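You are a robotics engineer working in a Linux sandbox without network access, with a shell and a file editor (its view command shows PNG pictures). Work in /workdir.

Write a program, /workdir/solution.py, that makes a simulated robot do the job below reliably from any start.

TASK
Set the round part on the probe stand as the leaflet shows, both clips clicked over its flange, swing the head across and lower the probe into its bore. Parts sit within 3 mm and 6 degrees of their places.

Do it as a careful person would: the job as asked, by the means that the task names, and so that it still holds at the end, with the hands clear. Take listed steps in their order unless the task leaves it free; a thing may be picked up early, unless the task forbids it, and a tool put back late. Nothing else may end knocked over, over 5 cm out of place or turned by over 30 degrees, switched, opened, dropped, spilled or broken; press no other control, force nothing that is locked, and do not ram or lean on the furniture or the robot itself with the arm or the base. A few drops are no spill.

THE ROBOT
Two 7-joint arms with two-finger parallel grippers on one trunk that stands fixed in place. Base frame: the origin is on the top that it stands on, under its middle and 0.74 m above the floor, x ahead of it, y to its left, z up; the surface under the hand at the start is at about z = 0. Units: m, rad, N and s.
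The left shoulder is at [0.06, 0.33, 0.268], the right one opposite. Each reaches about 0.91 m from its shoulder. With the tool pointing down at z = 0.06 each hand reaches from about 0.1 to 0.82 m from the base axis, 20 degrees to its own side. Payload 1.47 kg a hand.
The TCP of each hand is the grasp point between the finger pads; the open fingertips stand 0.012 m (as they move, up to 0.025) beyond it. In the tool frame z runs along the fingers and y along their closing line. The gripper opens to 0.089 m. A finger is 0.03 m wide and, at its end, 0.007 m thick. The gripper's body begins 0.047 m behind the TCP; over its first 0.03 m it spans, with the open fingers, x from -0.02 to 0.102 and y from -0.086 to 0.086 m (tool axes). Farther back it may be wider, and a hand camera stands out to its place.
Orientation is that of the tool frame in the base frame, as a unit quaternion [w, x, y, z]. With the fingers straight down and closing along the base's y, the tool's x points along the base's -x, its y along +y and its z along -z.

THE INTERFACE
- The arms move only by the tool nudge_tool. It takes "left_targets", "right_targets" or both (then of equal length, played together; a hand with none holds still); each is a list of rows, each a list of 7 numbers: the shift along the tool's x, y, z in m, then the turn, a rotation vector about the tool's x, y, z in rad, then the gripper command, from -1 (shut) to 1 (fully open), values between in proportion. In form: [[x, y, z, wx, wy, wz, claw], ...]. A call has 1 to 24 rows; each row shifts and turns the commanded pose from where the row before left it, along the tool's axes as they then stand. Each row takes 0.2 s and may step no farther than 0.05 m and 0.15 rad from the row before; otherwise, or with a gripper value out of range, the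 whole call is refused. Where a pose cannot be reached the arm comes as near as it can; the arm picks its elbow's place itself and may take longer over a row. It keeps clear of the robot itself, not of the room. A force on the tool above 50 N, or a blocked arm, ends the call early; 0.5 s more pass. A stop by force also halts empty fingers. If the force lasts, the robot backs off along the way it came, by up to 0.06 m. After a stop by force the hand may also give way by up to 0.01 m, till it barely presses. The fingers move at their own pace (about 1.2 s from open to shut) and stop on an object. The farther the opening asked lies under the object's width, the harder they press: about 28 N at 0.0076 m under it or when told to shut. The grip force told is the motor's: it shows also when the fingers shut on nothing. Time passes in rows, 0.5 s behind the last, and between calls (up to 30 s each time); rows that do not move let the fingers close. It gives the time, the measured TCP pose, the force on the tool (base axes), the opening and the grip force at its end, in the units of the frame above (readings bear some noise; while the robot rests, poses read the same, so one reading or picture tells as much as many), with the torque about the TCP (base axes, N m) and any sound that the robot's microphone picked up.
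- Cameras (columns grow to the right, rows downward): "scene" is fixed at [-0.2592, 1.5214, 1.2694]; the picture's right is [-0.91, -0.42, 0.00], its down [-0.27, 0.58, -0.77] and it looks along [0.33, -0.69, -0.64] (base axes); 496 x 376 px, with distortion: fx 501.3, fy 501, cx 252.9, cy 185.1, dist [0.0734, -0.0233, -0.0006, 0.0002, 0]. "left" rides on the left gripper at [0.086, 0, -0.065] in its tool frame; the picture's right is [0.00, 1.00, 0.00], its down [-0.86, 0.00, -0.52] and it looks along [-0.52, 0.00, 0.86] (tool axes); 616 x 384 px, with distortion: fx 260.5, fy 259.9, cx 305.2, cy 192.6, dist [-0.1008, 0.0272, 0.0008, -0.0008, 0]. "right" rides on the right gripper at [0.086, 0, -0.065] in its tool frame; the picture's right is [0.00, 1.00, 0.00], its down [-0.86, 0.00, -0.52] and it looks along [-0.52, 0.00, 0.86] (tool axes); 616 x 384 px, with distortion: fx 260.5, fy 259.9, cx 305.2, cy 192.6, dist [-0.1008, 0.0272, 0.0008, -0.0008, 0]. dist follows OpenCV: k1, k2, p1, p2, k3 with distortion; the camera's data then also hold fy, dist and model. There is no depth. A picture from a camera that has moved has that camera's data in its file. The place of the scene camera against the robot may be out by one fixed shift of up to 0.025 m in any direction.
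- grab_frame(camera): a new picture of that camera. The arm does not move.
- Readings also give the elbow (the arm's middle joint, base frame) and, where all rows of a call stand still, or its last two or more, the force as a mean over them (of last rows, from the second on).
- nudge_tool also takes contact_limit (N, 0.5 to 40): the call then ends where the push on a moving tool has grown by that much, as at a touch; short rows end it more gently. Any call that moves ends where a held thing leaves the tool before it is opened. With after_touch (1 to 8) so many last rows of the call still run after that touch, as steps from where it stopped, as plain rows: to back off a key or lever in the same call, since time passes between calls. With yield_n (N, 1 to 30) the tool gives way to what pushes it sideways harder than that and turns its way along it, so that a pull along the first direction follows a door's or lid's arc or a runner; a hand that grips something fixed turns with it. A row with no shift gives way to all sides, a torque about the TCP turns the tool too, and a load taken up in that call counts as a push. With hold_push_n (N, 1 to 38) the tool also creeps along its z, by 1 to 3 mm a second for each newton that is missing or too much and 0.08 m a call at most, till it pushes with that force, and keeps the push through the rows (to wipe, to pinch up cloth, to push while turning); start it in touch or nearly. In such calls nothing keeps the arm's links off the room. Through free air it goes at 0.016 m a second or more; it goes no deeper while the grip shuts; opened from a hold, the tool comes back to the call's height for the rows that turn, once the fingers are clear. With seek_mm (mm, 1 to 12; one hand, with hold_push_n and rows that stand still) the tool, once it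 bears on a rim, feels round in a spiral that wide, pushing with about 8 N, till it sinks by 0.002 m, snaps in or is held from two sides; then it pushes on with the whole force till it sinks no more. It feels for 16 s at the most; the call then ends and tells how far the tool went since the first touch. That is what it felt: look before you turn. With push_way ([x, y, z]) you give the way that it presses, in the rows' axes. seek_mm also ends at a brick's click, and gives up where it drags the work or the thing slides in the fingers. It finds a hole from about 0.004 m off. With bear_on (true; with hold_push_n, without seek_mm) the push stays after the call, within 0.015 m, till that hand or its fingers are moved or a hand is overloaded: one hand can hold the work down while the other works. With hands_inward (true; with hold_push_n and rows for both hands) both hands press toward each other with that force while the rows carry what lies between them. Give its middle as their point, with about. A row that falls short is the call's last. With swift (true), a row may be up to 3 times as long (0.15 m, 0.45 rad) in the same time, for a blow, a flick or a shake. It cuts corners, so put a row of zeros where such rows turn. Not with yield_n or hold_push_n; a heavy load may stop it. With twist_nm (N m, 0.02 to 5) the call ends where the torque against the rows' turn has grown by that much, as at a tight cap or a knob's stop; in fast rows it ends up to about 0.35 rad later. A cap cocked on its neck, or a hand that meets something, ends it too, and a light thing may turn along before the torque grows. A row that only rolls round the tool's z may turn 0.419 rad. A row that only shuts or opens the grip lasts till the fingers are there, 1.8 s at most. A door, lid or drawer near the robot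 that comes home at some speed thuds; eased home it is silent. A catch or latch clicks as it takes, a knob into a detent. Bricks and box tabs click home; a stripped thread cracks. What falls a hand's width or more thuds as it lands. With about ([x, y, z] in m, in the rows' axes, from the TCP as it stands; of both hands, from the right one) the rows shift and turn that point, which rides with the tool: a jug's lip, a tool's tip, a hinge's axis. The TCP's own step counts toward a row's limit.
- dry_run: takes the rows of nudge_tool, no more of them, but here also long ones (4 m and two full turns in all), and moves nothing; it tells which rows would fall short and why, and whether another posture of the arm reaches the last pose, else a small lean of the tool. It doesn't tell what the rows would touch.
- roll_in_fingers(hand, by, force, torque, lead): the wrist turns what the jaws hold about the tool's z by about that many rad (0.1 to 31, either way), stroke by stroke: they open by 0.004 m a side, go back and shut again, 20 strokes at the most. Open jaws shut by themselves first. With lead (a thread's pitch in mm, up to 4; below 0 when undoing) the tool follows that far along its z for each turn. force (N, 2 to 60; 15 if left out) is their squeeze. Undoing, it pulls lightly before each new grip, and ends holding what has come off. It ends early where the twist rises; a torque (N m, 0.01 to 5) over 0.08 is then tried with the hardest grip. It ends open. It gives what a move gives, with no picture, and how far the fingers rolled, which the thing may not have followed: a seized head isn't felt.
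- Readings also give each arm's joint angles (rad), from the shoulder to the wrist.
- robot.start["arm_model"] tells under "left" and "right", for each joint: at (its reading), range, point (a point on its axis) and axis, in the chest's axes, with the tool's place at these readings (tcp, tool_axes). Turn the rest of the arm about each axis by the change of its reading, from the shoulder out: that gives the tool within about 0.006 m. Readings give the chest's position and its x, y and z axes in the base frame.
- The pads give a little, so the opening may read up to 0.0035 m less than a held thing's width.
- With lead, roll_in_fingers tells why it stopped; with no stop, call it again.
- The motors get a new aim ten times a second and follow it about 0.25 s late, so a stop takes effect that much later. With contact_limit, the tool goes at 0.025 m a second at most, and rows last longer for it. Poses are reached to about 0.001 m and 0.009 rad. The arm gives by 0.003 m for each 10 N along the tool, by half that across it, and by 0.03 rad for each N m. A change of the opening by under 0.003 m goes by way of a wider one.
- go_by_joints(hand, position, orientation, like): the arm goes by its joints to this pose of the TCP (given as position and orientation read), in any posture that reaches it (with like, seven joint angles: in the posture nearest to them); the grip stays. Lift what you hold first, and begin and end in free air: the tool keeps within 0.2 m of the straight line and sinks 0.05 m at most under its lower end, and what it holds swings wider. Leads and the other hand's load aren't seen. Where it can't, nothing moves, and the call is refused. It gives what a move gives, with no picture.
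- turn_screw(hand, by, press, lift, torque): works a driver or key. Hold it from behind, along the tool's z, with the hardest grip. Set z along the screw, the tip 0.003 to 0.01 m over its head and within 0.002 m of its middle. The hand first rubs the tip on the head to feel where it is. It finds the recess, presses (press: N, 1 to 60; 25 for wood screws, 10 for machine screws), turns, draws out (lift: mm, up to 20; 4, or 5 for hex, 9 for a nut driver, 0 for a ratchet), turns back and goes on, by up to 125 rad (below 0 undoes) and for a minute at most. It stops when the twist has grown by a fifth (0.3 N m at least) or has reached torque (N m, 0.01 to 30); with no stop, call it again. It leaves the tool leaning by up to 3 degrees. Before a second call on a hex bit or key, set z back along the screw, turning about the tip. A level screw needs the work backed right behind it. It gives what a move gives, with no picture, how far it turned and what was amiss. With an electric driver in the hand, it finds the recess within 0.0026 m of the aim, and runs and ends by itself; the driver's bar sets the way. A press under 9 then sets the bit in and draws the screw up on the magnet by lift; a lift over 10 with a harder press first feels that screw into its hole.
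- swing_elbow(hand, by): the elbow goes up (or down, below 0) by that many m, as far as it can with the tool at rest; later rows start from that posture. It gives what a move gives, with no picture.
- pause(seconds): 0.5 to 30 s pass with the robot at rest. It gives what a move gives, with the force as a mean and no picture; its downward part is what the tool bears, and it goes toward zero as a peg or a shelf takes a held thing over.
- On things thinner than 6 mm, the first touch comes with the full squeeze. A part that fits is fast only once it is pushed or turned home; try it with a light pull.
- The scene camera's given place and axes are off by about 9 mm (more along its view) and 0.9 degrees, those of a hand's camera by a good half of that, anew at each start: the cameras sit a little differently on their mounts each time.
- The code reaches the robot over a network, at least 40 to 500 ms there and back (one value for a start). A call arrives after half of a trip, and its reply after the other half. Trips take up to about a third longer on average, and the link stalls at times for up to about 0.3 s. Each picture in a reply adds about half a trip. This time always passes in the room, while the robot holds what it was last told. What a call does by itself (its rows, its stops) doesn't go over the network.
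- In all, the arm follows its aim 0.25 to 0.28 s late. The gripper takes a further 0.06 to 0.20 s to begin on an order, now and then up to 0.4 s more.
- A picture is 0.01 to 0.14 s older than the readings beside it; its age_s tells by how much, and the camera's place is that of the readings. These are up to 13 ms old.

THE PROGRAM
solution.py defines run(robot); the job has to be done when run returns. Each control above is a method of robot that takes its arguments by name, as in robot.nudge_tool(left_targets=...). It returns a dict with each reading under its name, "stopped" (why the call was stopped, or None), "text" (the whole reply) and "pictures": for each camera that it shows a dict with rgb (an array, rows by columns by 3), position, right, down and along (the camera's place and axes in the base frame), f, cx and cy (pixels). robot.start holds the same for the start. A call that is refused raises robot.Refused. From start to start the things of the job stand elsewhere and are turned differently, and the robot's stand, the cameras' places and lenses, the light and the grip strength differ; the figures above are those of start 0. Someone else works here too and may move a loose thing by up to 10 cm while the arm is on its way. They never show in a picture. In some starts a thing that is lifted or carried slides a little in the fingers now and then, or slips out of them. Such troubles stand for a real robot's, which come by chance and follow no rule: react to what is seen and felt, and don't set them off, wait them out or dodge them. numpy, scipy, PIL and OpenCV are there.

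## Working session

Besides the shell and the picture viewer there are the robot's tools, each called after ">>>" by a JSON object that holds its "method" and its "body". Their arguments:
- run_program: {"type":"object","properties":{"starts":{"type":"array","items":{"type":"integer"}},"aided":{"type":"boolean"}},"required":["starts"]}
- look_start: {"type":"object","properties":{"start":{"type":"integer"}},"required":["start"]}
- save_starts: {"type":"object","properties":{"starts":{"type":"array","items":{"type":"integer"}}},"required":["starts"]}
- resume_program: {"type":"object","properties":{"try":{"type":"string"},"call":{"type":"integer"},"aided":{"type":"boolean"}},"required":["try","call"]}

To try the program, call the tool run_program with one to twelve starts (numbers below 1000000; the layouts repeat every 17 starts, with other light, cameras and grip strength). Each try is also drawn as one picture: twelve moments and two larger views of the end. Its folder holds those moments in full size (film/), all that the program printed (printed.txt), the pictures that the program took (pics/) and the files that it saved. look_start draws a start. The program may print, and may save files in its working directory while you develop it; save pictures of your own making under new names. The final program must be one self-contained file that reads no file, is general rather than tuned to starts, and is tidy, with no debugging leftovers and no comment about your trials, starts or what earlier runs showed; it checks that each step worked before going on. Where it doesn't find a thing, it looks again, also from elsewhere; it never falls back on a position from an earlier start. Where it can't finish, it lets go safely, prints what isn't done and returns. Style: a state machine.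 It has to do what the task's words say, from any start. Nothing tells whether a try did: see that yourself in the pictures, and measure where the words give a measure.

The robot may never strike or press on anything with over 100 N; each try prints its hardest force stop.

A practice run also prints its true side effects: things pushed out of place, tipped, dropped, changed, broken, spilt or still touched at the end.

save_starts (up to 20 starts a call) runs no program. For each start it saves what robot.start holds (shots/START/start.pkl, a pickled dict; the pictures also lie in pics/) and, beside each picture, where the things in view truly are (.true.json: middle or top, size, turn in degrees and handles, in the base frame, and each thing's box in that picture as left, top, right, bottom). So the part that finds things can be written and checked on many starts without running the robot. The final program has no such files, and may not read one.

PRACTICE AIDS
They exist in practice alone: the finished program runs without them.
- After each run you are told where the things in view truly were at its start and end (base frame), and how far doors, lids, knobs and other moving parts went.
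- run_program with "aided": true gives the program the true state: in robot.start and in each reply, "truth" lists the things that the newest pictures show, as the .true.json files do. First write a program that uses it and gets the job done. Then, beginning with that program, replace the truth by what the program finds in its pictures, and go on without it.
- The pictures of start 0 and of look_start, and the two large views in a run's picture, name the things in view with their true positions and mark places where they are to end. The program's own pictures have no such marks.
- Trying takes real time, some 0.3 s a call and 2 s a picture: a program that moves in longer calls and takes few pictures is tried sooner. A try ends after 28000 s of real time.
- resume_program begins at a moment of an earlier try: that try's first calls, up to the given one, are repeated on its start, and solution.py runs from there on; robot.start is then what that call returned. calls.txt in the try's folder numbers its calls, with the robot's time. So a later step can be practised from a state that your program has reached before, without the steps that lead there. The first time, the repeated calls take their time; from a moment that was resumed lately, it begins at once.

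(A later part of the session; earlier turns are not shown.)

```bash
cd /workdir; cat src/h_grasp.py
```

```text
# ---------------------------------------------------------------- choosing grips

SPINS = np.arange(24) * 15 * DEG
SLANTS = np.array([0, 30, -30, 55, -55, 78, -78]) * DEG


@dataclass
class Holds:
    """Tool poses in a thing's frame that pinch it (spins x holds), with each hold's tilt and how unsure it is."""
    kind: Kind
    width: float
    poses: np.ndarray
    tilts: np.ndarray
    costs: np.ndarray

    @property
    def wings(self):
        """The pieces that stand out beyond what is pinched."""
        return [piece for piece in self.kind.shape.pieces if length(piece.vertices[:, :2]).max() > self.width / 2 + MM]


def pinches(kind, waist, frames, steepest):
    """The holds on a waist in each of some frames, with the tool tilted by up to so many degrees from its axis."""
    tilts, across, along = (grid.ravel() for grid in np.meshgrid(
        np.arange(-steepest, min(steepest + 1, 180), 10) * DEG, np.arange(-24, 25, 3) * MM,
        np.arange(-12, 20, 1.5) * MM, indexing="ij"))
    width, (low, high) = 2 * waist.radii[0], waist.heights
    tip = fingertip(width)
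    offsets = np.stack([across, 0 * across, along - tip], 1)
    poses = shift(0, 0, (low + high) / 2) @ turn(1, np.pi + tilts) @ shift(offsets)
    line = apply(inverse(poses), np.linspace(low + MM, high - MM, 30)[:, None] * UP)
    inside = np.minimum(PAD_HALF_WIDTH - np.abs(line[..., 0]), tip - line[..., 2])
    bite = np.sqrt(ramp(inside, 0.5 * MM, 5 * MM)).mean(1) * (high - low - 2 * MM)
    keep = bite > 3 * MM
    costs = (7 * MM / bite[keep]) ** 2 + (4.5 * MM / bite[keep]) ** 6 + 0.3 * (across[keep] / PAD_HALF_WIDTH) ** 2
    return Holds(kind, width, frames[:, None] @ poses[keep], tilts[keep], costs)


def holds_round(thing, waist, steepest):
    """The holds all round a waist; on a lying thing most of them close about level."""
    nearly_level = np.array([-10, -5, 5, 10, 170, 175, 185, 190]) * DEG
    spins = SPINS if thing.is_upright else np.concatenate([SPINS, nearly_level]) + heading(thing.pose[2, :2])
    return pinches(thing.kind, waist, turn(2, spins), steepest)


def all_holds(thing):
    """The holds that will do to carry a thing as it stands or lies, be it by its two ends."""
    if thing.is_upright:
        return [holds_round(thing, thing.kind.waists[0], 90)]
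    half = thing.kind.shape.middle[2]
    ends = shift(0, 0, half) @ turn(0, np.array([-1, 1]) * np.pi / 2)
    return [*(holds_round(thing, waist, 180) for waist in thing.kind.waists),
            pinches(thing.kind, Round((-4, 4), half / MM), ends, 180)]


@dataclass
class Access:
    """One way for the hand to come to a thing or to its seat."""
    grip: np.ndarray        # the tool's pose there
    lift: np.ndarray        # the straight way from there into free air
    joints: np.ndarray      # the posture at the end of that way
    hold: np.ndarray        # the tool's pose in the thing's frame
    width: float
    opening: float


class Accesses:
    """All the ways to have the fingers on a thing at one pose, with a cost for each spin and hold.

    The fingertips are checked for all of them at once, the hand and the arm only for those that come into question.
    A thing that may drop into its seat is held higher by as much as keeps the fingertips off the rim.
    """

    DOUBT = 0.15            # the cost of each check that is still to be made

    def __init__(self, pilot, world, holds, pose, play, slants=SLANTS, depth=0.0, drop=0.0):
        self.pilot, self.holds, self.slants, self.opening = pilot, holds, slants, holds.width + 2 * play
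        self.others, self.outline = world, apply(pose, holds.kind.shape.vertices[::2])
        self.world = world.altered(added=[Thing(Kind("wings", Shape(*holds.wings)), pose)] if holds.wings else [])
        self.opened, self.shut = finger_spheres(self.opening, fine=True), finger_spheres(holds.width, fine=True)
        self.hand = hand_spheres(self.opening)
        self.grips, self.lifts = pose @ holds.poses, np.zeros(holds.poses.shape[:2] + (3,))
        self.checks = np.zeros(holds.poses.shape[:2], int)
        tips, open_tips = (part[(part[:, 3] < 2 * MM) & (np.abs(part[:, 0]) > 0.013)]
                           for part in (self.shut, self.opened))
        raised = np.clip(pose[2, 3] + depth + 3 * MM - lowest(self.grips, tips), 0, drop)
        self.grips[..., 2, 3] += raised
        above_table = np.minimum(2 * (lowest(self.grips, np.vstack([tips, open_tips])) - 0.4 * MM),
                                 lowest(self.grips, HAND_BODY) - 5 * MM)
        self.room = self.room_left(self.grips, np.minimum(above_table, 0.012), ((tips, MM),))
        lean = np.arccos(-self.grips[..., 2, 2].clip(-1, 1))
        self.costs = 0.3 * (lean / (45 * DEG)) ** 2 + 100 * raised + self.tightness(self.room) + 3 * self.DOUBT
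        for snag in world.snags:
            off = np.abs(self.grips - snag)
            self.costs += 1.5 * ramp(off[..., :3, :3].max((-1, -2)), 0.7, 0) * (length(off[..., :3, 3]) < 0.04)

    @staticmethod
    def tightness(room):
        return np.where(room > 0, 1.2 * MM / (np.abs(room) + 0.4 * MM), np.inf)

    def room_left(self, grips, room, parts):
        """What is left of the room once some more parts of the hand, each with its berth, have been checked."""
        room = room.copy()
        for part, berth in parts:
            left = room > 0
            if left.any():
                room[left] = np.minimum(room[left], self.world.clearance(grips[left], part) - berth)
        return room

    def can_leave(self, lift):
        """Whether the thing comes no nearer to its neighbours on this way; out of a hole it must lead straight up."""
        room = self.others.distance(self.outline + np.linspace(0, 1, 7)[:, None, None] * lift, 0.01).min(1)
        return room.min() > min(room[0] - MM, 4 * MM) and (room[0] > -4 * MM or lift[2] > 0.99 * length(lift))

    def body_costs(self, group):
        """What it costs in addition to have room for the gripper's body."""
        grips, before = self.grips[group], self.room[group]
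        room = np.where(self.pilot.kinematics.hand_room(grips, self.hand) > MM, before, 0)
        self.room[group] = self.room_left(grips, room, ((HAND_BODY, 4 * MM),))
        return self.tightness(self.room[group]) - self.tightness(before)

    def way_costs(self, group):
        """What it costs in addition to have room for the fingers and a way out, in the plane between the pads."""
        grips = self.grips[group]
        room = self.room_left(grips, self.room[group], ((self.opened, MM), (self.shut, MM)))
        lifts, best = np.zeros((len(grips), 3)), np.full(len(grips), np.inf)
        level = np.cross(UP, grips[0, :3, 1])
        level /= length(level) + 1e-9
        for slant in self.slants:
            lift = np.cos(slant) * np.cross(grips[0, :3, 1], level) + np.sin(slant) * level
            lift, extra = lift * (0.045 + 0.02 * abs(np.sin(slant))), 0.3 * slant ** 2
            left = np.where(self.tightness(room) + extra < best, room, 0)
            if not (left > 0).any() or lift[2] < 0.01 or not self.can_leave(lift):
                continue
            left[self.pilot.kinematics.hand_room(shift(lift) @ grips, self.hand) < MM] = 0
            for share, berth in ((1, 7 * MM), (0.7, 4 * MM), (0.4, 4 * MM), (0.2, 4 * MM)):
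                left = self.room_left(shift(share * lift) @ grips, left, ((HAND_BODY, berth), (self.opened, MM)))
            costs = self.tightness(left) + extra
            lifts[costs < best], best = lift, np.minimum(costs, best)
        self.lifts[group] = lifts
        return best - self.tightness(self.room[group])

    def checked(self, spin, hold):
        """The access, if all has been checked for it; otherwise one more check is made, for it and its like."""
        grip, lift, done = self.grips[spin, hold], self.lifts[spin, hold], self.checks[spin, hold]
        alike = (self.holds.tilts == self.holds.tilts[hold]) & (self.checks[spin] == done)
        alike &= np.isfinite(self.costs[spin])
        if done == 0:
            costs = self.body_costs((spin, alike))
        elif done == 1:
            alike &= length(self.grips[spin, :, :3, 3] - grip[:3, 3]) < 8 * MM
            costs = self.way_costs((spin, alike))
        else:
            posture = self.pilot.posture([shift(lift) @ grip, grip], self.hand)
            if posture and done > 2:
                return Access(grip, lift, posture[1], self.holds.poses[spin, hold], self.holds.width, self.opening)
            costs = max(posture[0] - 0.5, 0) if posture else np.inf
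        self.costs[spin, alike] += costs - self.DOUBT
        self.checks[spin, alike] += 1
        return None

    def best(self):
        """The cheapest access, if there is any."""
        while np.isfinite(self.costs.min()):
            access = self.checked(*np.unravel_index(self.costs.argmin(), self.costs.shape))
            if access:
                return access
        return None


def accesses_to(seat, pilot, world, holds):
    """A thing goes straight down into a hole; onto the table it may come at a slant."""
    return Accesses(pilot, world, holds, seat.pose, 3 * MM, SLANTS[:1] if seat.depth else SLANTS, seat.depth, seat.drop)


@dataclass
class Transfer:
    cost: float
    pick: Access
    put: Access
    goal: Seat


def best_transfer(picks, puts, goal, limit):
    """The cheapest pair of accesses with one hold; None if there is none under the limit."""
    best, tried = None, np.zeros(picks.costs.shape, bool)
    while True:
        totals = picks.costs + (puts.costs.min(0) if goal.any_spin else puts.costs) + picks.holds.costs
        totals[tried] = np.inf
        spin, hold = np.unravel_index(totals.argmin(), totals.shape)
        if not totals[spin, hold] < limit:
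            return best
        pick = picks.checked(spin, hold)
        put = pick and puts.checked(puts.costs[:, hold].argmin() if goal.any_spin else spin, hold)
        if put:
            tried[spin] |= picks.holds.tilts == picks.holds.tilts[hold]
            contortion = np.square(pick.joints - put.joints)[:6 if goal.any_spin else 7].sum()
            cost = totals[spin, hold] + 0.1 * max(contortion - 5, 0)
            if cost < limit:
                best, limit = Transfer(cost, pick, replace(put, hold=pick.hold), goal), cost


class Planner:
    """Chooses the next move of a thing: to its seat, upright into the holder, or to a better place on the table."""

    LIMIT, FAIR, HOLDER_TOLL, TABLE_TOLL = 16.0, 5.0, 0.7, 1.0

    def __init__(self, pilot, thing, seat, play):
        self.pilot, self.world, self.thing, self.play = pilot, pilot.world.altered([thing]), thing, play
        self.holds = holds_round(thing, thing.kind.waists[0], 90)
        goals = [(0.0, seat)]
        if thing.kind.anchor and not thing.is_upright:
            goals += [(self.HOLDER_TOLL, hole) for holder in self.world.things if holder.kind is HOLDER
                      for hole in holes_of(holder, thing.kind) if not any(map(hole.is_taken_by, self.world.things))]
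        self.goals = [(toll, goal, accesses_to(goal, pilot, self.world, self.holds)) for toll, goal in goals]

    def picks(self, holds, pose):
        return Accesses(self.pilot, self.world, holds, pose, self.play)

    def best(self):
        direct = self.onward(self.thing.pose, self.LIMIT)
        if direct and direct.cost < self.FAIR:
            return direct
        if not self.thing.kind.anchor and not self.thing.is_upright:
            return direct or self.righting()
        return self.detour(direct.cost - self.TABLE_TOLL) or direct if direct else self.detour()

    def onward(self, pose, limit):
        """The best transfer from a pose into a hole."""
        picks, best = self.picks(self.holds, pose), None
        for toll, goal, puts in self.goals:
            transfer = best_transfer(picks, puts, goal, limit - toll)
            if transfer:
                limit = transfer.cost = transfer.cost + toll
                best = transfer
        return best

    def all_picks(self):
        """All the ways to take the thing up.  A lying pin may be taken askew: it turns as the fingers close."""
        thing = self.thing
        picks = [self.picks(holds, thing.pose) for holds in all_holds(thing)]
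        for skew in np.array([12, -12, 24, -24]) * DEG if thing.kind is PIN and not thing.is_upright else ():
            pose = shift(thing.middle) @ turn(2, skew) @ shift(-thing.middle) @ thing.pose
            picks.append(Accesses(self.pilot, self.world, self.holds, pose, self.play + 8 * MM * abs(skew)))
            picks[-1].costs += 1 + 3 * abs(skew)
        return [accesses for accesses in picks if accesses.best()]

    def open_spots(self):
        """A few open places on the table that the arm reaches with ease."""
        spots = self.world.clutter.ground[::2, ::2].reshape(-1, 3)
        low, high = (self.world.distance(spots + z * UP, 0.16) for z in (0.015, 0.16))
        reach = length(spots - self.pilot.kinematics.base[:3, 3])
        costs = (3 * ramp(low, 0.08, 0.04) + 2 * ramp(high, 0.16, 0.06) + 3 * ramp(reach, 0.3, 0.16)
                 + 3 * ramp(reach, 0.42, 0.56) + 2 * length(spots - self.thing.middle))
        costs[low < self.thing.kind.shape.reach + 0.008] = np.inf
        for _ in range(3):
            if np.isfinite(costs.min()):
                yield spots[costs.argmin()]
                costs[length(spots - spots[costs.argmin()]) < 0.08] = np.inf

    def resting_places(self):
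        """Seats on the table with the thing lying as it does now, its top end more or less toward the arm."""
        thing = self.thing
        centred = shift(-thing.middle * [1, 1, 0]) @ thing.pose
        for spot in self.open_spots():
            if thing.is_upright and thing.kind.is_round:
                yield Seat("the table", thing.kind, shift(spot) @ centred)
                continue
            toward_arm = heading(self.pilot.kinematics.base[:3, 3] - spot) - heading(thing.pose[:3, 2])
            for aside in np.array([0, 45, -45, 90, -90]) * DEG:
                yield Seat("the table", thing.kind, shift(spot) @ turn(2, toward_arm + aside) @ centred, any_spin=False)

    def detour(self, limit=1.5 * LIMIT):
        """The best transfer to a place on the table from which there is a good way on."""
        picks, best = self.all_picks(), None
        for goal in self.resting_places() if picks else ():
            onward = self.onward(goal.pose, min(limit - 1.5, self.LIMIT))
            for accesses in picks if onward else ():
                puts = accesses_to(goal, self.pilot, self.world, accesses.holds)
                transfer = best_transfer(accesses, puts, goal, limit - onward.cost)
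                if transfer:
                    best, limit = transfer, transfer.cost + onward.cost
            if best and limit < best.cost + self.FAIR:
                break
        return best

    def righting(self):
        """A flat thing that has tipped is set down flat, or on its rim so that it tips flat, or first on its side."""
        kind, picks, best, limit = self.thing.kind, self.all_picks(), None, self.LIMIT
        for tilt in np.array([0, 40, 124]) * DEG:
            if best or np.cos(tilt + 15 * DEG) < self.thing.pose[2, 2]:
                break
            for spot, way, accesses in itertools.product(self.open_spots(), SPINS[::3], picks):
                pose = shift(spot) @ turn(2, way) @ turn(1, tilt)
                goal = Seat("the table", kind, shift(0, 0, -apply(pose, kind.shape.vertices)[:, 2].min()) @ pose)
                puts = accesses_to(goal, self.pilot, self.world, accesses.holds)
                transfer = best_transfer(accesses, puts, goal, limit)
                if transfer:
                    best, limit = transfer, transfer.cost
        return best


def access_from_above(pilot, thing, waist, way, play):
    """A grip on a waist from above with which the hand can follow the thing through some poses."""
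    width, lift, (low, high) = 2 * waist.radii[0], 0.045 * UP, waist.heights
    world, opening, options = pilot.world.altered([thing]), width + 2 * play, []
    hand = np.vstack([HAND_BODY, finger_spheres(opening, fine=True), finger_spheres(width, fine=True)])
    for bite in np.linspace(min(high - low - 3 * MM, 0.017), 5 * MM, 4):
        for spin in SPINS:
            hold = shift(waist.at + (high - bite + fingertip(width)) * UP) @ turn(2, spin) @ turn(1, np.pi)
            grips = np.array([shift(lift) @ way[0], *way, shift(lift) @ way[-1]]) @ hold
            posture = world.clearance(grips, hand).min() > play / 2 and pilot.posture(grips, hand_spheres(opening))
            if posture:
                access = Access(grips[1], lift, posture[1], hold, width, opening)
                options.append((posture[0] + 0.3 * abs(np.cos(spin)), access))
        if options:
            return min(options, key=lambda option: option[0])[1]
    raise NoWay(f"the hand cannot get at the {thing.kind.name} from above")


class Pushes:
    """The ways to push a thing that the fingers cannot take, with their shut tips, to where it lies more open."""

    STEPS = np.arange(0, 0.125, 0.01)

    def __init__(self, pilot, thing):
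        self.pilot, self.thing, self.world = pilot, thing, pilot.world.altered([thing])
        self.outline = apply(thing.pose, thing.kind.shape.vertices)
        self.blade = finger_spheres(0, fine=True)
        leans = [(0, 0), *itertools.product(SPINS[::3], (20 * DEG, 40 * DEG))]
        self.attitudes = np.array([turn(2, way) @ turn(1, np.pi + lean) @ turn(2, way + spin)
                                   for way, lean in leans for spin in SPINS[::3]])

    def crowding(self, way):
        """How hemmed in the thing is at each step of a push; infinite from where it would run into something."""
        moves = self.STEPS[:, None] * way
        room = self.world.distance(self.outline + moves[:, None], 0.03).min(1)
        reach = length((self.thing.middle + moves - self.pilot.kinematics.base[:3, 3])[:, :2])
        costs = 4 * ramp(room, 0.025, 0) + 4 * ramp(reach, 0.2, 0.08) + 4 * ramp(reach, 0.42, 0.6)
        return np.where(np.minimum.accumulate(room) > min(room[0], 2 * MM) - 2 * MM, costs, np.inf)

    def starts(self, frame):
        """Tool poses with the tips just behind the thing, seen along a frame's x, and how unsure each is."""
        outline, tips = apply(inverse(frame), self.outline), apply(self.attitudes, self.blade[:, :3])
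        radii, floor = self.blade[:, 3], outline[:, 2].min() + 2 * MM
        z = floor - lowest(self.attitudes, self.blade)
        over_floor = tips[..., 2] - radii + z[:, None] - floor
        x = outline[:, 0].min() - 3 * MM - np.where(over_floor < 0.012, tips[..., 0] + radii, -1).max(1)
        left, right = (np.where(over_floor < 4 * MM, side * tips[..., 1], -1).max(1) for side in (1, -1))
        aside = np.linspace(-0.85, 0.85, 7)[:, None]
        y = (right - left + aside * (right + left)) / 2
        poses = frame @ shift(np.stack(np.broadcast_arrays(x, y, z), -1)) @ self.attitudes
        costs = 4 * MM / ((1 - np.abs(aside)) * (right + left) / 2 + MM) + 2 * (1 + self.attitudes[:, 2, 2])
        return poses.reshape(-1, 4, 4), costs.ravel()

    def access(self, frame, move):
        """The best start for one push: (cost, access) or None."""
        poses, costs = self.starts(frame)
        moves, room = shift(np.linspace(0, 1, int(length(move) / 0.015) + 2)[:, None] * move), np.full(len(poses), 0.01)
        for station, (part, berth) in itertools.product(moves, ((HAND_BODY, 4 * MM), (self.blade, MM))):
            left = room > 0
            if left.any():
                there = station @ poses[left]
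                room[left] = np.min([room[left], self.world.clearance(there, part) - berth,
                                     self.pilot.kinematics.hand_room(there, part) - MM], 0)
        costs, back = costs + Accesses.tightness(room), shift(0, 0, -0.045)
        for k in np.argsort(costs)[:min(np.isfinite(costs).sum(), 25)]:
            way = np.array([poses[k] @ back, *(moves @ poses[k]), moves[-1] @ poses[k] @ back])
            if self.world.clearance(way[[0, -1]], hand_spheres(0)).min() > 3 * MM:
                posture = self.pilot.posture(way, hand_spheres(0))
                if posture:
                    return costs[k] + posture[0], Access(way[1], (way[0] - way[1])[:3, 3], posture[1], None, 0, 0)
        return None

    def best(self):
        """The access for the best push and the move that follows it, or None."""
        frames = shift(self.thing.middle) @ turn(2, heading(self.thing.pose[:3, 2]) + SPINS)
        costs = np.array([self.crowding(frame[:3, 0]) for frame in frames]) + 10 * self.STEPS
        best, limit = None, costs[0, 0] + 5
        costs[(costs > costs[:, :1] + 0.3) | (self.STEPS < 0.015)] = np.inf
        while costs.min() < limit - 1.5:
            way, step = np.unravel_index(costs.argmin(), costs.shape)
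            move = self.STEPS[step] * frames[way, :3, 0]
            found = self.access(frames[way], move)
            if found and costs[way, step] + found[0] < limit:
                best, limit = (found[1], move), costs[way, step] + found[0]
            costs[way, step // 2 + 1:] = np.inf
        return best
```

```bash
cd /workdir; cat src/e_motion.py
```

```text
# ---------------------------------------------------------------- moving

class Arm:
    """One arm as the interface offers it."""

    def __init__(self, robot, side):
        self.robot, self.side, self.reply = robot, side, robot.start
        self.kinematics = Kinematics(robot.start["arm_model"][side], robot.start["chest position"])
        self.aim, self.opening = self.pose, FULL_GAP
        self.last_sound = None      # a clip snaps as it takes and pops as it lets go

    def receive(self, reply):
        self.reply = reply
        for sound in re.findall(r"\b(snap|pop)\b", "".join(re.findall("heard:.*", reply["text"]))):
            self.last_sound = sound

    def reading(self, name):
        return np.array(self.reply[f"{self.side}_{name}"])

    @property
    def pose(self):
        pose = shift(self.reading("position"))
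        pose[:3, :3] = Rotation.from_quat(np.roll(self.reading("orientation"), -1)).as_matrix()
        return pose

    @property
    def joints(self):
        return self.reading("joint angles")

    @property
    def gap(self):
        return float(self.reading("finger_gap"))

    def jump(self, joints):
        """Go to a posture by the joints; tells whether the controller took the move."""
        pose = self.kinematics.frames(joints)[0, 6]
        try:
            self.receive(self.robot.go_by_joints(
                hand=self.side, position=pose[:3, 3].tolist(), like=joints.tolist(),
                orientation=np.roll(Rotation.from_matrix(pose[:3, :3]).as_quat(), 1).tolist()))
        except self.robot.Refused:
            return False
        self.aim = pose
        if self.reply["stopped"]:
            self.aim = self.pose
            raise Setback(f"the arm stopped on its way ({self.reply['stopped']})")
        return True

    def nudge(self, steps, **options):
        """Play up to 24 rows; tells whether they ran to their end."""
        claw = min(2 * self.opening / FULL_GAP - 1, 1.0)
        rows = [[*map(float, step), float(claw)] for step in steps]
        try:
            self.receive(self.robot.nudge_tool(**{f"{self.side}_targets": rows}, **options))
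        except self.robot.Refused as refusal:
            raise Setback(f"the arm would not move ({refusal})") from None
        for step in steps:
            self.aim = self.aim @ motion(step)
        miss = difference(self.aim, self.pose)
        ended_early = (self.reply["stopped"] or "out of reach" in self.reply["text"]
                       or length(miss[:3]) > 8 * MM or length(miss[3:]) > 0.06)
        if ended_early or options.keys() - {"contact_limit"}:
            self.aim = self.pose
        return not ended_early

    def follow(self, poses, **options):
        """Go through some poses, one a row; tells whether the last was reached."""
        steps = list(map(difference, [self.aim, *poses], poses))
        return all(self.nudge(steps[k:k + 24], **options) for k in range(0, len(steps), 24))

    def slide(self, pose, pace=0.015, **options):
        """Go straight to a pose by at most pace a row, slowing down toward it; tells whether it was reached."""
        whole = difference(self.aim, pose)
        count = int(2 * max(length(whole[:3]) / pace, length(whole[3:]) / min(6 * pace, 0.14))) + 2
        return self.follow(self.aim @ motion(whole * (1 - np.linspace(1, 0, count + 1)[1:, None] ** 2)), **options)

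    def press(self, force, **options):
        """Push straight down until the force is there."""
        self.nudge(np.zeros((8, 6)), hold_push_n=force, push_way=(-self.aim[2, :3]).tolist(), **options)

    def grip(self, opening):
        if opening != self.opening:
            self.opening = opening
            self.nudge(np.zeros((1, 6)))


class Pilot:
    """Takes the arm through the known world without touching anything."""

    def __init__(self, arm, world):
        self.arm, self.kinematics, self.world = arm, arm.kinematics, world
        self.random = np.random.default_rng(0)

    def link_rooms(self, frames, hand):
        """The links' room in the world, and the robot's room to itself (2 x N)."""
        centres, radii = self.kinematics.link_spheres(frames)
        centres, radii = centres[:, self.kinematics.owner > 1], radii[self.kinematics.owner > 1]
        return (np.minimum(self.world.room_round(centres, radii), (centres[..., 2] - radii).min(1)),
                self.kinematics.self_room(frames, hand))

    def rooms(self, joints, hand):
        """The hand's room among the things and over the table, and the links' two rooms (N x 4)."""
        frames = self.kinematics.frames(joints)
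        return np.stack([self.world.clearance(frames[:, 6], hand), lowest(frames[:, 6], hand),
                         *self.link_rooms(frames, hand)], 1)

    def is_natural(self, joints):
        """Postures with the elbow up and not far back: only these does the controller take as they are given."""
        return ((np.abs(joints[:, 2]) < 1.7) & (joints[:, 1] > -0.9) & (joints[:, 1] < 1.2)
                & (self.kinematics.slack(joints) > 0.04))

    def postures(self, pose, hand):
        """The postures that reach a pose with the links clear, and how awkward each is."""
        joints = self.kinematics.postures(pose)
        joints = joints[self.is_natural(joints)]
        if len(joints) == 0:
            return joints, np.zeros(0)
        frames = self.kinematics.frames(joints)
        in_world, own = self.link_rooms(frames, hand)
        room = np.minimum(in_world - 0.012, 5 * own)
        tight = 0.004 / (np.clip(room, 0, 0.04) + 0.004) + 1.5 * ramp(own, 0.012, 0)
        strained = 0.08 / np.minimum(self.kinematics.slack(joints), 0.5) + 0.1 * joints[:, 2] ** 2
        wrist = 0.04 / (np.minimum(np.abs(joints[:, 5]), 0.5) + 0.02) + 3.5 * ramp(np.abs(joints[:, 4]), 1.3, 2.2)
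        cost = 2 * (0.415 - frames[:, 2, 2, 3]) + tight + strained + wrist
        return joints[room > 0], cost[room > 0]

    def posture(self, poses, hand):
        """The best posture at the first pose from which the arm can slide through the others: (cost, joints) or None.

        A posture near the present one is preferred, the more so with a load.
        """
        onward = totals = None
        for pose in poses[::-1]:
            joints, costs = self.postures(pose, hand)
            if len(joints) == 0:
                return None
            costs = costs / len(poses)
            if onward is not None:
                change = np.abs(joints[:, None] - onward).max(2)
                costs += (totals + np.where(change < 0.6, change / len(poses), np.inf)).min(1)
            onward, totals = joints, costs
        totals += (0.02 if self.arm.opening else 0.08) * np.square(onward - self.arm.joints).sum(1)
        return (totals.min(), onward[totals.argmin()]) if np.isfinite(totals.min()) else None

    def take_leg(self, stop):
        """Go to a posture by the joints or, where that is refused, by rows; tells whether the leg was short enough."""
        change = np.abs(self.arm.joints - stop).max()
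        if change > 1.1:
            return False
        poses = self.kinematics.frames(np.linspace(self.arm.joints, stop, 25))[:, 6]
        tool = poses[:, :3, 3]
        strays = length(tool - np.linspace(tool[0], tool[-1], 25)).max() > 0.14
        if not strays and tool[:, 2].min() > min(tool[0, 2], tool[-1, 2]) - 0.03 and self.arm.jump(stop):
            return True
        if change > 0.5:
            return False
        if not self.arm.follow(poses[2::2], contact_limit=10):
            raise NoWay("the arm is held up on its route")
        return True

    def travel(self, goal, hand):
        """Go to a posture leg by leg, each checked again from where the arm truly is."""
        for _ in range(6):
            if self.take_route(Route(self, goal, hand)):
                return
        raise NoWay("the arm does not keep to its route")

    def take_route(self, route):
        """Tells whether the arm has come to the route's end."""
        for _ in range(60):
            stop = route.stops[0]
            if not self.take_leg(stop):
                route.stops.insert(0, (self.arm.joints + stop) / 2)
                continue
            route.stops.pop(0)
            if not route.stops:
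                return True
            if np.abs(self.arm.joints - stop).max() > 0.04 and not route.goes_on_from(self.arm.joints, stop):
                break
        return False


class Route:
    """Stops from the arm's posture to a goal: a tree of clear legs grows from each end until the two meet.

    The four kinds of room (see Pilot.rooms) each have a berth.  Near an end that is tighter, less will do.
    """

    BERTHS, WIDENING = np.array([0.016, 0.047, 0.028, 0.003]), np.array([0.08, 0.25, 0.08, 0.02])
    LEVERS, STEP = np.array([0.6, 0.6, 0.5, 0.5, 0.3, 0.3, 0.15]), 0.012

    def __init__(self, pilot, goal, hand):
        self.pilot, self.hand, self.ends = pilot, hand, np.array([pilot.arm.joints, goal])
        self.least, self.haste = pilot.rooms(self.ends, hand) - MM, 1.0
        self.nodes, self.parents, self.sides = self.ends, np.array([-1, -1]), np.array([0, 1])
        path = self.ends if self.are_open(self.ends[:1], self.ends[1:])[0] else self.search()
        path = self.shortened(self.shortened(path[::-1])[::-1])
        self.stops = list((path if pilot.arm.opening else self.tightened(path))[1:])

    def span(self, starts, ends):
        return length((starts - ends) * self.LEVERS)

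    def tool_points(self, joints):
        return self.pilot.kinematics.frames(joints.reshape(-1, 7))[:, 6, :3, 3].reshape(joints.shape[:-1] + (3,))

    def effort(self, starts, ends):
        """How long legs are, the more so where they run high."""
        tool = self.tool_points(np.linspace(starts, ends, 5))
        steps = length(np.diff(tool, axis=0)) + self.span(starts, ends) / 8
        return (steps * (1 + 5 * (tool[1:, ..., 2] + tool[:-1, ..., 2]))).sum(0)

    def is_clear(self, joints):
        away = self.haste * self.span(joints[:, None], self.ends)[..., None]
        need = np.maximum(self.least + self.WIDENING * away, np.minimum(self.least + 0.4 * away, 0)).min(1)
        return (self.pilot.rooms(joints, self.hand) > np.minimum(need, self.BERTHS)).all(1)

    def advance(self, starts, targets):
        """How far each straight leg stays clear."""
        reached, going = starts.copy(), np.arange(len(starts))
        while len(going):
            here, there = reached[going, None], targets[going, None]
            shares = np.minimum(np.arange(1, 9) * self.STEP / (self.span(here, there) + 1e-9), 1)
            joints = here + shares[..., None] * (there - here)
            count = self.is_clear(joints.reshape(-1, 7)).reshape(-1, 8).cumprod(1).sum(1)
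            reached[going[count > 0]] = joints[count > 0, count[count > 0] - 1]
            going = going[(count == 8) & (shares[:, -1] < 1)]
        return reached

    def are_open(self, starts, targets):
        return self.span(self.advance(starts, targets), targets) < 1e-6

    def goes_on_from(self, joints, stop):
        """Whether the next leg is about as clear from where the arm has come to as from the stop it was sent to."""
        count = int(self.span(stop, self.stops[0]) / self.STEP) + 2
        planned, actual = (self.pilot.rooms(np.linspace(start, self.stops[0], count), self.hand)
                           for start in (stop, joints))
        return (actual > np.minimum(planned, self.BERTHS) - 3 * MM).all()

    def ways_out(self, joints):
        """Postures like this one with the tool drawn back, upward or both."""
        pose, found = self.pilot.kinematics.frames(joints)[0, 6], [joints]
        for back, up in ((0.05, 0), (0.1, 0), (0, 0.06), (0.06, 0.06), (0, 0.15), (0.1, 0.12), (0, 0.28), (0.1, 0.22)):
            options = self.pilot.kinematics.postures(shift(0, 0, up) @ pose @ shift(0, 0, -back))
            if len(options):
                found.append(options[np.square(options - joints).sum(1).argmin()])
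        return np.array(found)

    def samples(self, side, spread):
        """Postures round one tree, some of them toward the other."""
        random, own, other = self.pilot.random, self.nodes[self.sides == side], self.nodes[self.sides != side]
        along = random.uniform(-1, 0.7, (80, 1)).clip(0)
        joints = random.choice(own, 80) * (1 - along) + random.choice(other, 80) * along
        return joints + random.normal(size=joints.shape) * random.uniform(0.1, 1, along.shape) * spread

    def grow(self, side, targets):
        """Extend one tree toward the targets; gives the node that comes nearest to each."""
        own = np.flatnonzero(self.sides == side)
        nearest = own[self.span(targets[:, None], self.nodes[own]).argmin(1)]
        reached = self.advance(self.nodes[nearest], targets)
        moved = self.span(reached, self.nodes[nearest]) > 0
        self.parents = np.concatenate([self.parents, nearest[moved]])
        self.sides = np.concatenate([self.sides, np.full(moved.sum(), side)])
        nearest[moved] = len(self.nodes) + np.arange(moved.sum())
        self.nodes = np.vstack([self.nodes, reached[moved]])
        return nearest

    def branch(self, node):
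        """The postures from a node's root to it."""
        return [] if node < 0 else self.branch(self.parents[node]) + [self.nodes[node]]

    def search(self):
        """Low ways are tried first, the more patiently with a load: the ceiling rises as the search goes on."""
        floor = max(self.tool_points(self.ends)[:, 2].max() + 0.02, 0.16)
        rise = 0.03 if self.pilot.arm.opening else 0.004
        for k in range(160):
            side, self.haste = k % 2, np.interp(k, (40, 100), (1, 0.25))
            ceiling = min(floor + rise * k, 0.55)
            targets = self.ways_out(self.ends[side]) if k % 10 < 2 else self.samples(side, min(0.2 + 0.03 * k, 0.9))
            targets = targets[self.pilot.is_natural(targets) & (self.tool_points(targets)[:, 2] < ceiling)]
            tips = self.grow(side, np.vstack([self.ends[side], targets[:24]]))
            paths = [np.array(self.branch(a)[:-1] + self.branch(b)[::-1])
                     for a, b in zip(tips, self.grow(1 - side, self.nodes[tips]))
                     if self.span(self.nodes[a], self.nodes[b]) < 1e-6]
            if paths:
                return min(paths, key=lambda path: self.effort(path[:-1], path[1:]).sum())[::1 - 2 * side]
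        raise NoWay("no clear way for the arm")

    def shortened(self, path):
        """The path with each leg led as far along it as is clear."""
        points = np.vstack([np.linspace(a, b, 4)[:-1] for a, b in zip(path, path[1:])] + [path[-1:]])
        kept = [0]
        while kept[-1] < len(points) - 1:
            later = points[kept[-1] + 1:]
            is_open = self.are_open(np.tile(points[kept[-1]], (len(later), 1)), later)
            kept.append(kept[-1] + 1 + np.flatnonzero(is_open).max(initial=0))
        return points[kept]

    def tightened(self, path):
        """The path with its stops moved about until it is short and low, as is fit for carrying a thing."""
        legs = [np.linspace(a, b, int(np.abs(a - b).max()) + 2)[:-1] for a, b in zip(path, path[1:])]
        path = np.vstack([*legs, path[-1:]])
        for spread, k in itertools.product(np.geomspace(0.25, 0.06, 8), range(1, len(path) - 1)):
            pull = self.pilot.random.uniform(-0.5, 1, (120, 1)).clip(0) * ((path[k - 1] + path[k + 1]) / 2 - path[k])
            stops = np.vstack([path[k], path[k] + pull + self.pilot.random.normal(size=(120, 7)) * spread])
            before, after = (np.tile(path[k + step], (len(stops), 1)) for step in (-1, 1))
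            gains = self.effort(before, stops) + self.effort(stops, after)
            gains = (gains[0] - gains) * self.pilot.is_natural(stops)
            good = np.argsort(-gains)[:(gains > 0.01).sum()]
            good = good[self.is_clear(stops[good])][:6] if len(good) else good
            good = good[self.are_open(stops[good], before[good]) & self.are_open(stops[good], after[good])]
            if len(good):
                path[k] = stops[good[0]]
        return path
```

```bash
cd /workdir; cat src/c_things.py src/d_world.py src/g_lookout.py
```

```text
# ---------------------------------------------------------------- the things of the job

@dataclass(eq=False)
class Kind:
    """What a thing of the job looks like and where the fingers take it.  Its z axis is its own upright."""
    name: str
    shape: Shape
    hint: dict = None       # colour: points round the anchor that show it, however the thing is turned
    samples: dict = None    # colour: points of the thing's own frame that show it
    marks: tuple = ()       # flat circles that show from above
    underside: tuple = ()   # flat circles that are all there is to see from below
    anchor: float = 0.0     # height of a point on the axis; things that may lie any way have one
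    waists: tuple = ()      # the pieces that the fingers can take; only the first will do for seating it
    is_round: bool = False
    count: int = 1
    sure: float = 0.5       # look-alikes do not fit the pictures as well as this


@dataclass(eq=False)
class Thing:
    kind: Kind
    pose: np.ndarray
    quality: float = 1.0    # how well it fitted the pictures
    troubles: int = 0       # how often it could not be moved as planned

    @property
    def middle(self):
        return self.pose[:3, :3] @ self.kind.shape.middle + self.pose[:3, 3]

    def distance(self, points, horizon=0.08):
        return self.kind.shape.distance(self.pose, points, horizon)

    @property
    def is_upright(self):
        return self.pose[2, 2] > np.cos(15 * DEG)

    @property
    def is_sure(self):
        return self.quality > self.kind.sure

    def overlaps(self, other):
        return (other.distance(apply(self.pose, self.kind.shape.core)) < 0).any()


def rings(*rows):
    """Points on circles given as (radius in mm, height in mm, count)."""
    return np.vstack([circle(radius * MM, z * MM, count) for radius, z, count in rows])


def lattice(xs, ys, zs):
    return np.array(list(itertools.product(xs, ys, zs))) * MM


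def ball(radius):
    """A middle and six points round it, at a radius in mm."""
    return np.vstack([np.zeros(3), np.eye(3), -np.eye(3)]) * radius * MM


def mark(radius, z, colour, at=(0, 0)):
    return Round((z, z), radius, colour, at)


STAGE_TOP, RECESS_FLOOR, HOLDER_TOP, PEG_LENGTH = 0.040, 0.035, 0.020, 0.012
PIN_HOLES = ((35.6, 0), (-25.2, 25.2), (-25.2, -25.2))
SOCKETS = ((0, 50), (0, -50))
HOLDER_HOLES = ((-29.5, -46), (-29.5, 0), (-29.5, 46), (36.4, -30), (36.4, 30))

STAND = Kind(
    "stand",
    Shape(Box((-54, -66, 20), (54, 66, 40)), Box((-67, -76, 0), (80, 76, 20)), Box((80, -68, 0), (110, 68, 20)),
          Box((110, -55, 0), (140, 55, 20)), Box((140, -42, 0), (166, 42, 20)), Round((20, 36), 32, at=(122, 0)),
          Round((36, 237), 24, at=(122, 0)), Round((113, 128), 30, at=(122, 0))),
    hint={"pale": rings((13, 35, 8)), "slate": rings((42, 40, 12))},
    samples={"pale": np.vstack([rings((18, 35, 8)), lattice([72], [-62, -35, 35, 62], [20])]),
             "slate": np.vstack([lattice([-48, 48], [-45, -20, 20, 45], [40]), lattice([-25, 25], [-60, 60], [40])]),
             "dark": np.array([(*at, 40) for at in PIN_HOLES + SOCKETS]) * MM},
    marks=(mark(22, 34.8, "pale"), mark(27, 40, "dark"), *(mark(4.6, 40, "dark", at) for at in PIN_HOLES),
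           *(mark(6.65, 40, "pale", at) for at in SOCKETS), *(mark(4.4, 40, "dark", at) for at in SOCKETS),
           *(mark(3, 40, "pale", at) for at in itertools.product((-45, 45), (-57, 57)))))

COLUMN, KNOB = shift(0.122, 0, 0), Round((223, 251), 15, "dark", at=(0, 122))
PARKED, ASIDE, ACROSS, STROKE = 0.0, 40 * DEG, 90 * DEG, 0.050
HEAD = Kind(
    "head",
    Shape(Box((-27, -27, 176), (27, 27, 228)), Box((-13, 25, 186), (13, 100, 218)),
          Box((-70, 96, 183), (24, 146, 224), "pale"), Box((-70, 96, 177), (24, 148, 226)),
          Round((137, 177), 25, at=(-42, 122)), Round((135, 177), 9, at=(0, 122)), Round((112, 135), 3, at=(0, 122)),
          Round((226, 252), 15, at=(0, 122))),
    samples={"pale": lattice([-63, -45, -28], [101, 122, 143], [226]),
             "dark": rings((10, 250, 8)) + KNOB.at, "slate": lattice([-8, 8], [40, 60, 80], [218])},
    marks=(KNOB,))

HOLDER = Kind(
    "holder", Shape(Box((-52, -65, 0), (52, 65, 20), "dark")),
    hint={"dark": rings((20, 20, 6), (45, 20, 12)), "table": rings((95, 0, 12))},
    samples={"dark": lattice([-47, 0, 47], [-60, -20, 20, 60], [20]),
             "table": np.vstack([lattice([-60, 60], [-45, 0, 45], [10]), lattice([-35, 0, 35], [-73, 73], [10])]),
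             "pit": np.array([(*at, 20) for at in HOLDER_HOLES]) * MM},
    marks=tuple(mark(5, 20, "dark", at) for at in HOLDER_HOLES), sure=0.3)

GLASS_RING = Round((0, 14), 26, "dark")
GLASS_LOOK = {"dark": rings((24.2, 13, 16)), "glass": rings((8, 14, 4), (17, 14, 8)), "light": rings((36, 7, 8))}
GLASS = Kind("glass insert", Shape(GLASS_RING), GLASS_LOOK, GLASS_LOOK, marks=(mark(22.3, 14, "light"),),
             waists=(GLASS_RING,), is_round=True)

FLANGE, BOSS = Round((0, 8), 29), Round((8, 24), 18.3, "pale")
PART_LOOK = {"pale": rings((25.5, 8, 12), (14, 24, 8)), "dull": rings((36, 4, 12))}
PART = Kind("round part", Shape(FLANGE, mark(29, 8, "pale"), BOSS), PART_LOOK, PART_LOOK,
            marks=(mark(18.3, 24, "pale"), mark(10, 24, "dark")), underside=(mark(29, 0, "pale"), mark(10, 0, "dark")),
            waists=(BOSS, FLANGE), is_round=True)

PIN_BODY = Round((12, 30), 6, "brass")
PIN = Kind("centring pin", Shape(Round((0, 12), 4, "brass"), PIN_BODY, Round((30, 37), (6, 3.5), "brass")),
           hint={"brass": ball(4)},
           samples={"brass": rings((2.5, 1.5, 4), (2.5, 7, 3), (4.5, 14, 5), (4.5, 21, 5), (4.5, 29, 5), (2, 35.5, 4))},
           anchor=0.021, waists=(PIN_BODY,), is_round=True, count=3)

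SHANK, CAP = Round((12, 30), 6.25, "steel"), Round((33, 48), 8, "red")
CLIP = Kind("clip", Shape(Round((0, 12), 4, "steel"), SHANK, Box((-6, -6, 30), (27, 6, 33), "red"), CAP),
            hint={"red": ball(6)},
            samples={"red": np.vstack([rings((6.5, 35, 6), (6.5, 46.5, 6)),
                                       lattice([13, 19, 25], [-4.5, 4.5], [31.5])]),
                     "other": rings((2.5, 1.5, 3), (2.5, 7, 3), (4.5, 14, 4), (4.5, 22, 4))},
            anchor=0.040, waists=(CAP, SHANK), count=2, sure=0.38)


@dataclass(eq=False)
class Seat:
    """A place for a thing to go."""
    name: str
    kind: Kind
    pose: np.ndarray
    depth: float = 0.0      # how far above its place the thing may meet a rim
    drop: float = 0.0       # how much of that depth it may slide down by itself
    any_spin: bool = True
    clicks: bool = False
    slack: float = 3 * MM   # how far aside the thing may be seen to sit
    leeway: float = 1.0     # on that slack and on the spin; it grows whenever the thing has to be adjusted
    thing: Thing = None     # what has been seen to sit in it

    def nearest(self, pose):
        """The seat's pose, spun like the given one where the spin is free."""
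        return self.pose @ turn(2, heading((inverse(self.pose) @ pose)[:3, 0]) * self.any_spin)

    def is_near(self, pose, aside=7 * MM, spin=60 * DEG):
        """Whether a pose is down and level in the seat, and no farther aside or spun than given."""
        middle = shift(self.kind.shape.middle * UP)
        off = difference(self.nearest(pose) @ middle, pose @ middle)
        is_down = -2.5 * MM < off[2] < 1.5 * MM and length(off[3:5]) < 4.5 * DEG
        return is_down and length(off[:2]) < aside and abs(off[5]) < spin

    def is_met_by(self, pose, leeway=1.0):
        return self.is_near(pose, leeway * self.leeway * self.slack, leeway * self.leeway * 3.5 * DEG)

    def is_taken_by(self, thing):
        return thing.distance(apply(self.pose, [[0, 0, self.depth + 5 * MM]]))[0] < 3 * MM


def holes_of(holder, kind):
    return [Seat("the holder", kind, holder.pose @ shift(x * MM, y * MM, HOLDER_TOP - PEG_LENGTH), PEG_LENGTH, 6 * MM)
            for x, y in HOLDER_HOLES]


def leaflet(stand):
    """The seats on the stand, in the order in which the leaflet fills them."""
    def on_stage(at, z):
        return stand @ shift(at[0] * MM, at[1] * MM, z)

    floor = STAGE_TOP - PEG_LENGTH
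    glass = Seat("the glass insert", GLASS, on_stage((0, 0), RECESS_FLOOR), STAGE_TOP - RECESS_FLOOR, 4 * MM)
    pins = [Seat(f"centring pin {number}", PIN, on_stage(at, floor), PEG_LENGTH, 6 * MM)
            for number, at in enumerate(PIN_HOLES, 1)]
    part = Seat("the round part", PART, on_stage((0, 0), RECESS_FLOOR + 0.014), 0.016, slack=1.6 * MM)
    clips = [Seat(f"the {side} clip", CLIP, on_stage(at, floor) @ turn(2, heading(-np.array(at))), PEG_LENGTH,
                  any_spin=False, clicks=True) for side, at in zip(("left", "right"), SOCKETS)]
    return [glass, *pins, part, *clips]


# ---------------------------------------------------------------- the known world

class Clutter:
    """Whatever else stands on the table, as heights over a grid; what has not been seen counts as full."""

    CELL, CORNER, CELLS = 0.006, np.array([-0.24, -0.3, 0.0]), (176, 236, 62)
    TALLEST = 0.276         # of the leaflets
    KIT_HEIGHT = 0.084      # of the parts and fixtures of other jobs
    STEEPEST = 2.2          # slope of a leaflet, which leans away from the robot

    def __init__(self):
        self.ground = self.CORNER + self.CELL * np.moveaxis(np.indices(self.CELLS[:2] + (1,))[..., 0], 0, -1)
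        self.heights = np.full(self.CELLS[:2], self.TALLEST)
        self.rebuild()

    def carve(self, picture):
        """Whatever lies on a line of sight to bare table is empty."""
        bare = (picture.colours["table"] > 0.5).astype(np.uint8)
        bare = cv2.dilate(cv2.erode(bare, np.ones((5, 5))), np.ones((3, 3)))
        for z in np.concatenate([np.arange(0, 8), np.arange(8, self.TALLEST / self.CELL, 2)]) * self.CELL:
            higher = self.heights > z
            pixels = (picture.project(self.ground[higher] + z * UP) + 0.5).clip(0, picture.camera.size - 1).astype(int)
            self.heights[higher] = np.where(bare[pixels[:, 1], pixels[:, 0]], z, self.heights[higher])

    def make_room(self, thing):
        """A thing that is known by its shape is no clutter."""
        near = thing.distance((self.ground + 5 * MM * UP).reshape(-1, 3)) < 0.016
        self.heights[near.reshape(self.heights.shape)] = 0

    def leaflet_faces(self, heights):
        """Heights that cover the leaflets.  Each rises from its foot, whatever shows under its overhanging ends."""
        tall = ndimage.binary_opening((heights > 2 * self.KIT_HEIGHT) & (self.ground[..., 0] > 0.25), np.ones((9, 9)))
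        foot = ndimage.binary_dilation(tall, np.ones((1, 3)), 25, mask=heights > 0)
        foot = ndimage.binary_dilation(foot, np.ones((3, 3)), 8, mask=heights > 0)
        faces = np.zeros_like(heights)
        for behind in range(36):
            faces[behind:][foot[:len(foot) - behind]] = self.STEEPEST * (behind + 2) * self.CELL
        return ndimage.maximum_filter1d(faces, 5).clip(0, self.TALLEST)

    def rebuild(self):
        """Work out the distances anew.  Low, narrow strips are tape; narrow slits come from green in drawings."""
        heights = np.where(self.heights > 0.015, self.heights, ndimage.grey_opening(self.heights, (3, 3)))
        heights = ndimage.grey_closing(heights, (5, 5))
        heights = np.maximum(np.minimum(heights, self.KIT_HEIGHT), self.leaflet_faces(heights))
        free = np.arange(self.CELLS[2]) * self.CELL >= heights[..., None] - MM
        self.field = (ndimage.distance_transform_edt(free) * self.CELL - 3 * MM).astype(np.float32)

    def distance(self, points):
        return ndimage.map_coordinates(self.field, ((points - self.CORNER) / self.CELL).T, order=1, mode="nearest")


class World:
    """The table, the things whose places are known, and the clutter."""

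    FAR_SIDE, RIGHT_SIDE = 0.72, -0.24      # beyond these are the wall and the other arm

    def __init__(self, base):
        self.things = [Thing(Kind("mast", MAST), np.eye(4)), Thing(Kind("pedestal", PEDESTAL), base)]
        self.clutter = Clutter()
        self.snags = []     # tool poses at which something went wrong

    def update_clutter(self, pictures):
        for picture in pictures:
            self.clutter.carve(picture)
        for thing in self.things:
            if thing.is_sure:
                self.clutter.make_room(thing)
        self.clutter.rebuild()

    def altered(self, without=(), added=()):
        """The same world with some things taken out or put in."""
        other = copy.copy(self)
        other.things = [thing for thing in self.things if thing not in without] + list(added)
        return other

    def distance(self, points, horizon=0.09):
        """Distance of points (... x 3) from everything that stands on the table."""
        flat = points.reshape(-1, 3)
        sides = np.minimum(self.FAR_SIDE - flat[:, 0], flat[:, 1] - self.RIGHT_SIDE)
        out = np.minimum(self.clutter.distance(flat), sides)
        middles = np.array([thing.middle for thing in self.things])
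        for thing, gap in zip(self.things, length(middles - middles.clip(*extent(flat)))):
            if gap < thing.kind.shape.reach + horizon:
                out = np.minimum(out, thing.distance(flat, horizon))
        return out.reshape(points.shape[:-1])

    def room_round(self, centres, radii):
        """The least room round each set of spheres (... x M)."""
        return (self.distance(centres, radii.max() + 0.03) - radii).min(-1)

    def clearance(self, poses, body):
        """The least room round a body of spheres at each of some poses."""
        return self.room_round(apply(poses, body[:, :3]), body[:, 3])


class Lookout:
    """Brings the hand camera to places from which it sees what is asked for."""

    MOUNT = np.array([0.086, 0.0, -0.065])
    SQUINT = 21 * DEG       # between the fingers' direction and the line of sight to the open part of a picture

    def __init__(self, robot, pilot):
        self.robot, self.pilot, self.arm, self.world = robot, pilot, pilot.arm, pilot.world
        self.camera = Camera(robot.start["pictures"][self.arm.side])

    def snap(self):
        data = self.robot.grab_frame(camera=self.arm.side)["pictures"][self.arm.side]
        fingers = finger_spheres(self.arm.gap) if self.arm.opening else finger_spheres(self.arm.gap + 6 * MM, fine=True)
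        centres, radii = self.arm.kinematics.link_spheres(self.arm.kinematics.frames(self.arm.joints))
        blockers = np.column_stack([np.vstack([apply(self.arm.pose, fingers[:, :3]), centres[0]]),
                                    np.concatenate([fingers[:, 3], radii])])
        return Picture(self.camera, data, blockers)

    def look(self, points, distance, lean=30 * DEG, earlier=(), without=(), yaw=None):
        """A picture of some points, leaning by about so much, from another side than the earlier pictures."""
        target, hand = np.mean(points, 0), hand_spheres(FULL_GAP)
        if self.arm.opening != FULL_GAP:
            hand = np.vstack([hand, finger_spheres(self.arm.gap)])
        yaws, leans, spans = (grid.ravel() for grid in np.meshgrid(
            np.arange(24) * 15 * DEG, np.array([-70, -55, -42, -30, -15, 0, 15, 30]) * DEG, [1, 1.3, 1.7, 2.2]))
        poses = (shift(target) @ turn(2, yaws) @ turn(1, np.pi + leans) @ shift(-distance * spans[:, None] * UP)
                 @ turn(1, self.SQUINT) @ shift(-self.MOUNT))
        room = np.minimum(self.world.clearance(poses, hand), lowest(poses, hand) - 0.035)
        yaws, leans, spans, poses, room = (values[room > 0.014] for values in (yaws, leans, spans, poses, room))
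        eyes = apply(poses, self.MOUNT)
        lines = points[:, None] + (eyes[:, None, None] - points[:, None]) * np.geomspace(0.03, 1, 24)[:, None]
        hidden = (self.world.altered(without).distance(lines) < 0).any(-1).mean(-1)
        costs = 6 * hidden + (np.abs(np.abs(leans) - lean) / (20 * DEG)) ** 2 + 2.5 * (spans - 1) + 0.01 / room
        if yaw is not None:
            costs += np.abs(wrap(yaws - yaw))
        for picture in earlier:
            former = (picture.eye - target) / length(picture.eye - target)
            costs += 3 * ramp(np.arccos(((eyes - target) @ former / length(eyes - target)).clip(-1, 1)), 50 * DEG, 0)
        options = []
        for k in np.argsort(costs)[:200]:
            posture = self.pilot.posture([poses[k]], hand)
            if posture:
                options.append((costs[k] + posture[0] + 0.25 * np.abs(posture[1] - self.arm.joints).max(), posture[1]))
            if len(options) == 10:
                break
        for _, joints in sorted(options, key=lambda option: option[0])[:4]:
            with contextlib.suppress(NoWay):
                self.pilot.travel(joints, hand_spheres(self.arm.gap))
                self.arm.grip(FULL_GAP)
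                return self.snap()
        raise NoWay("no place to look from")

    def look_round(self, points, count=3, distance=0.16, without=(), earlier=()):
        pictures = []
        for _ in range(count):
            pictures.append(self.look(points, distance, earlier=[*earlier, *pictures], without=without))
        return pictures
```

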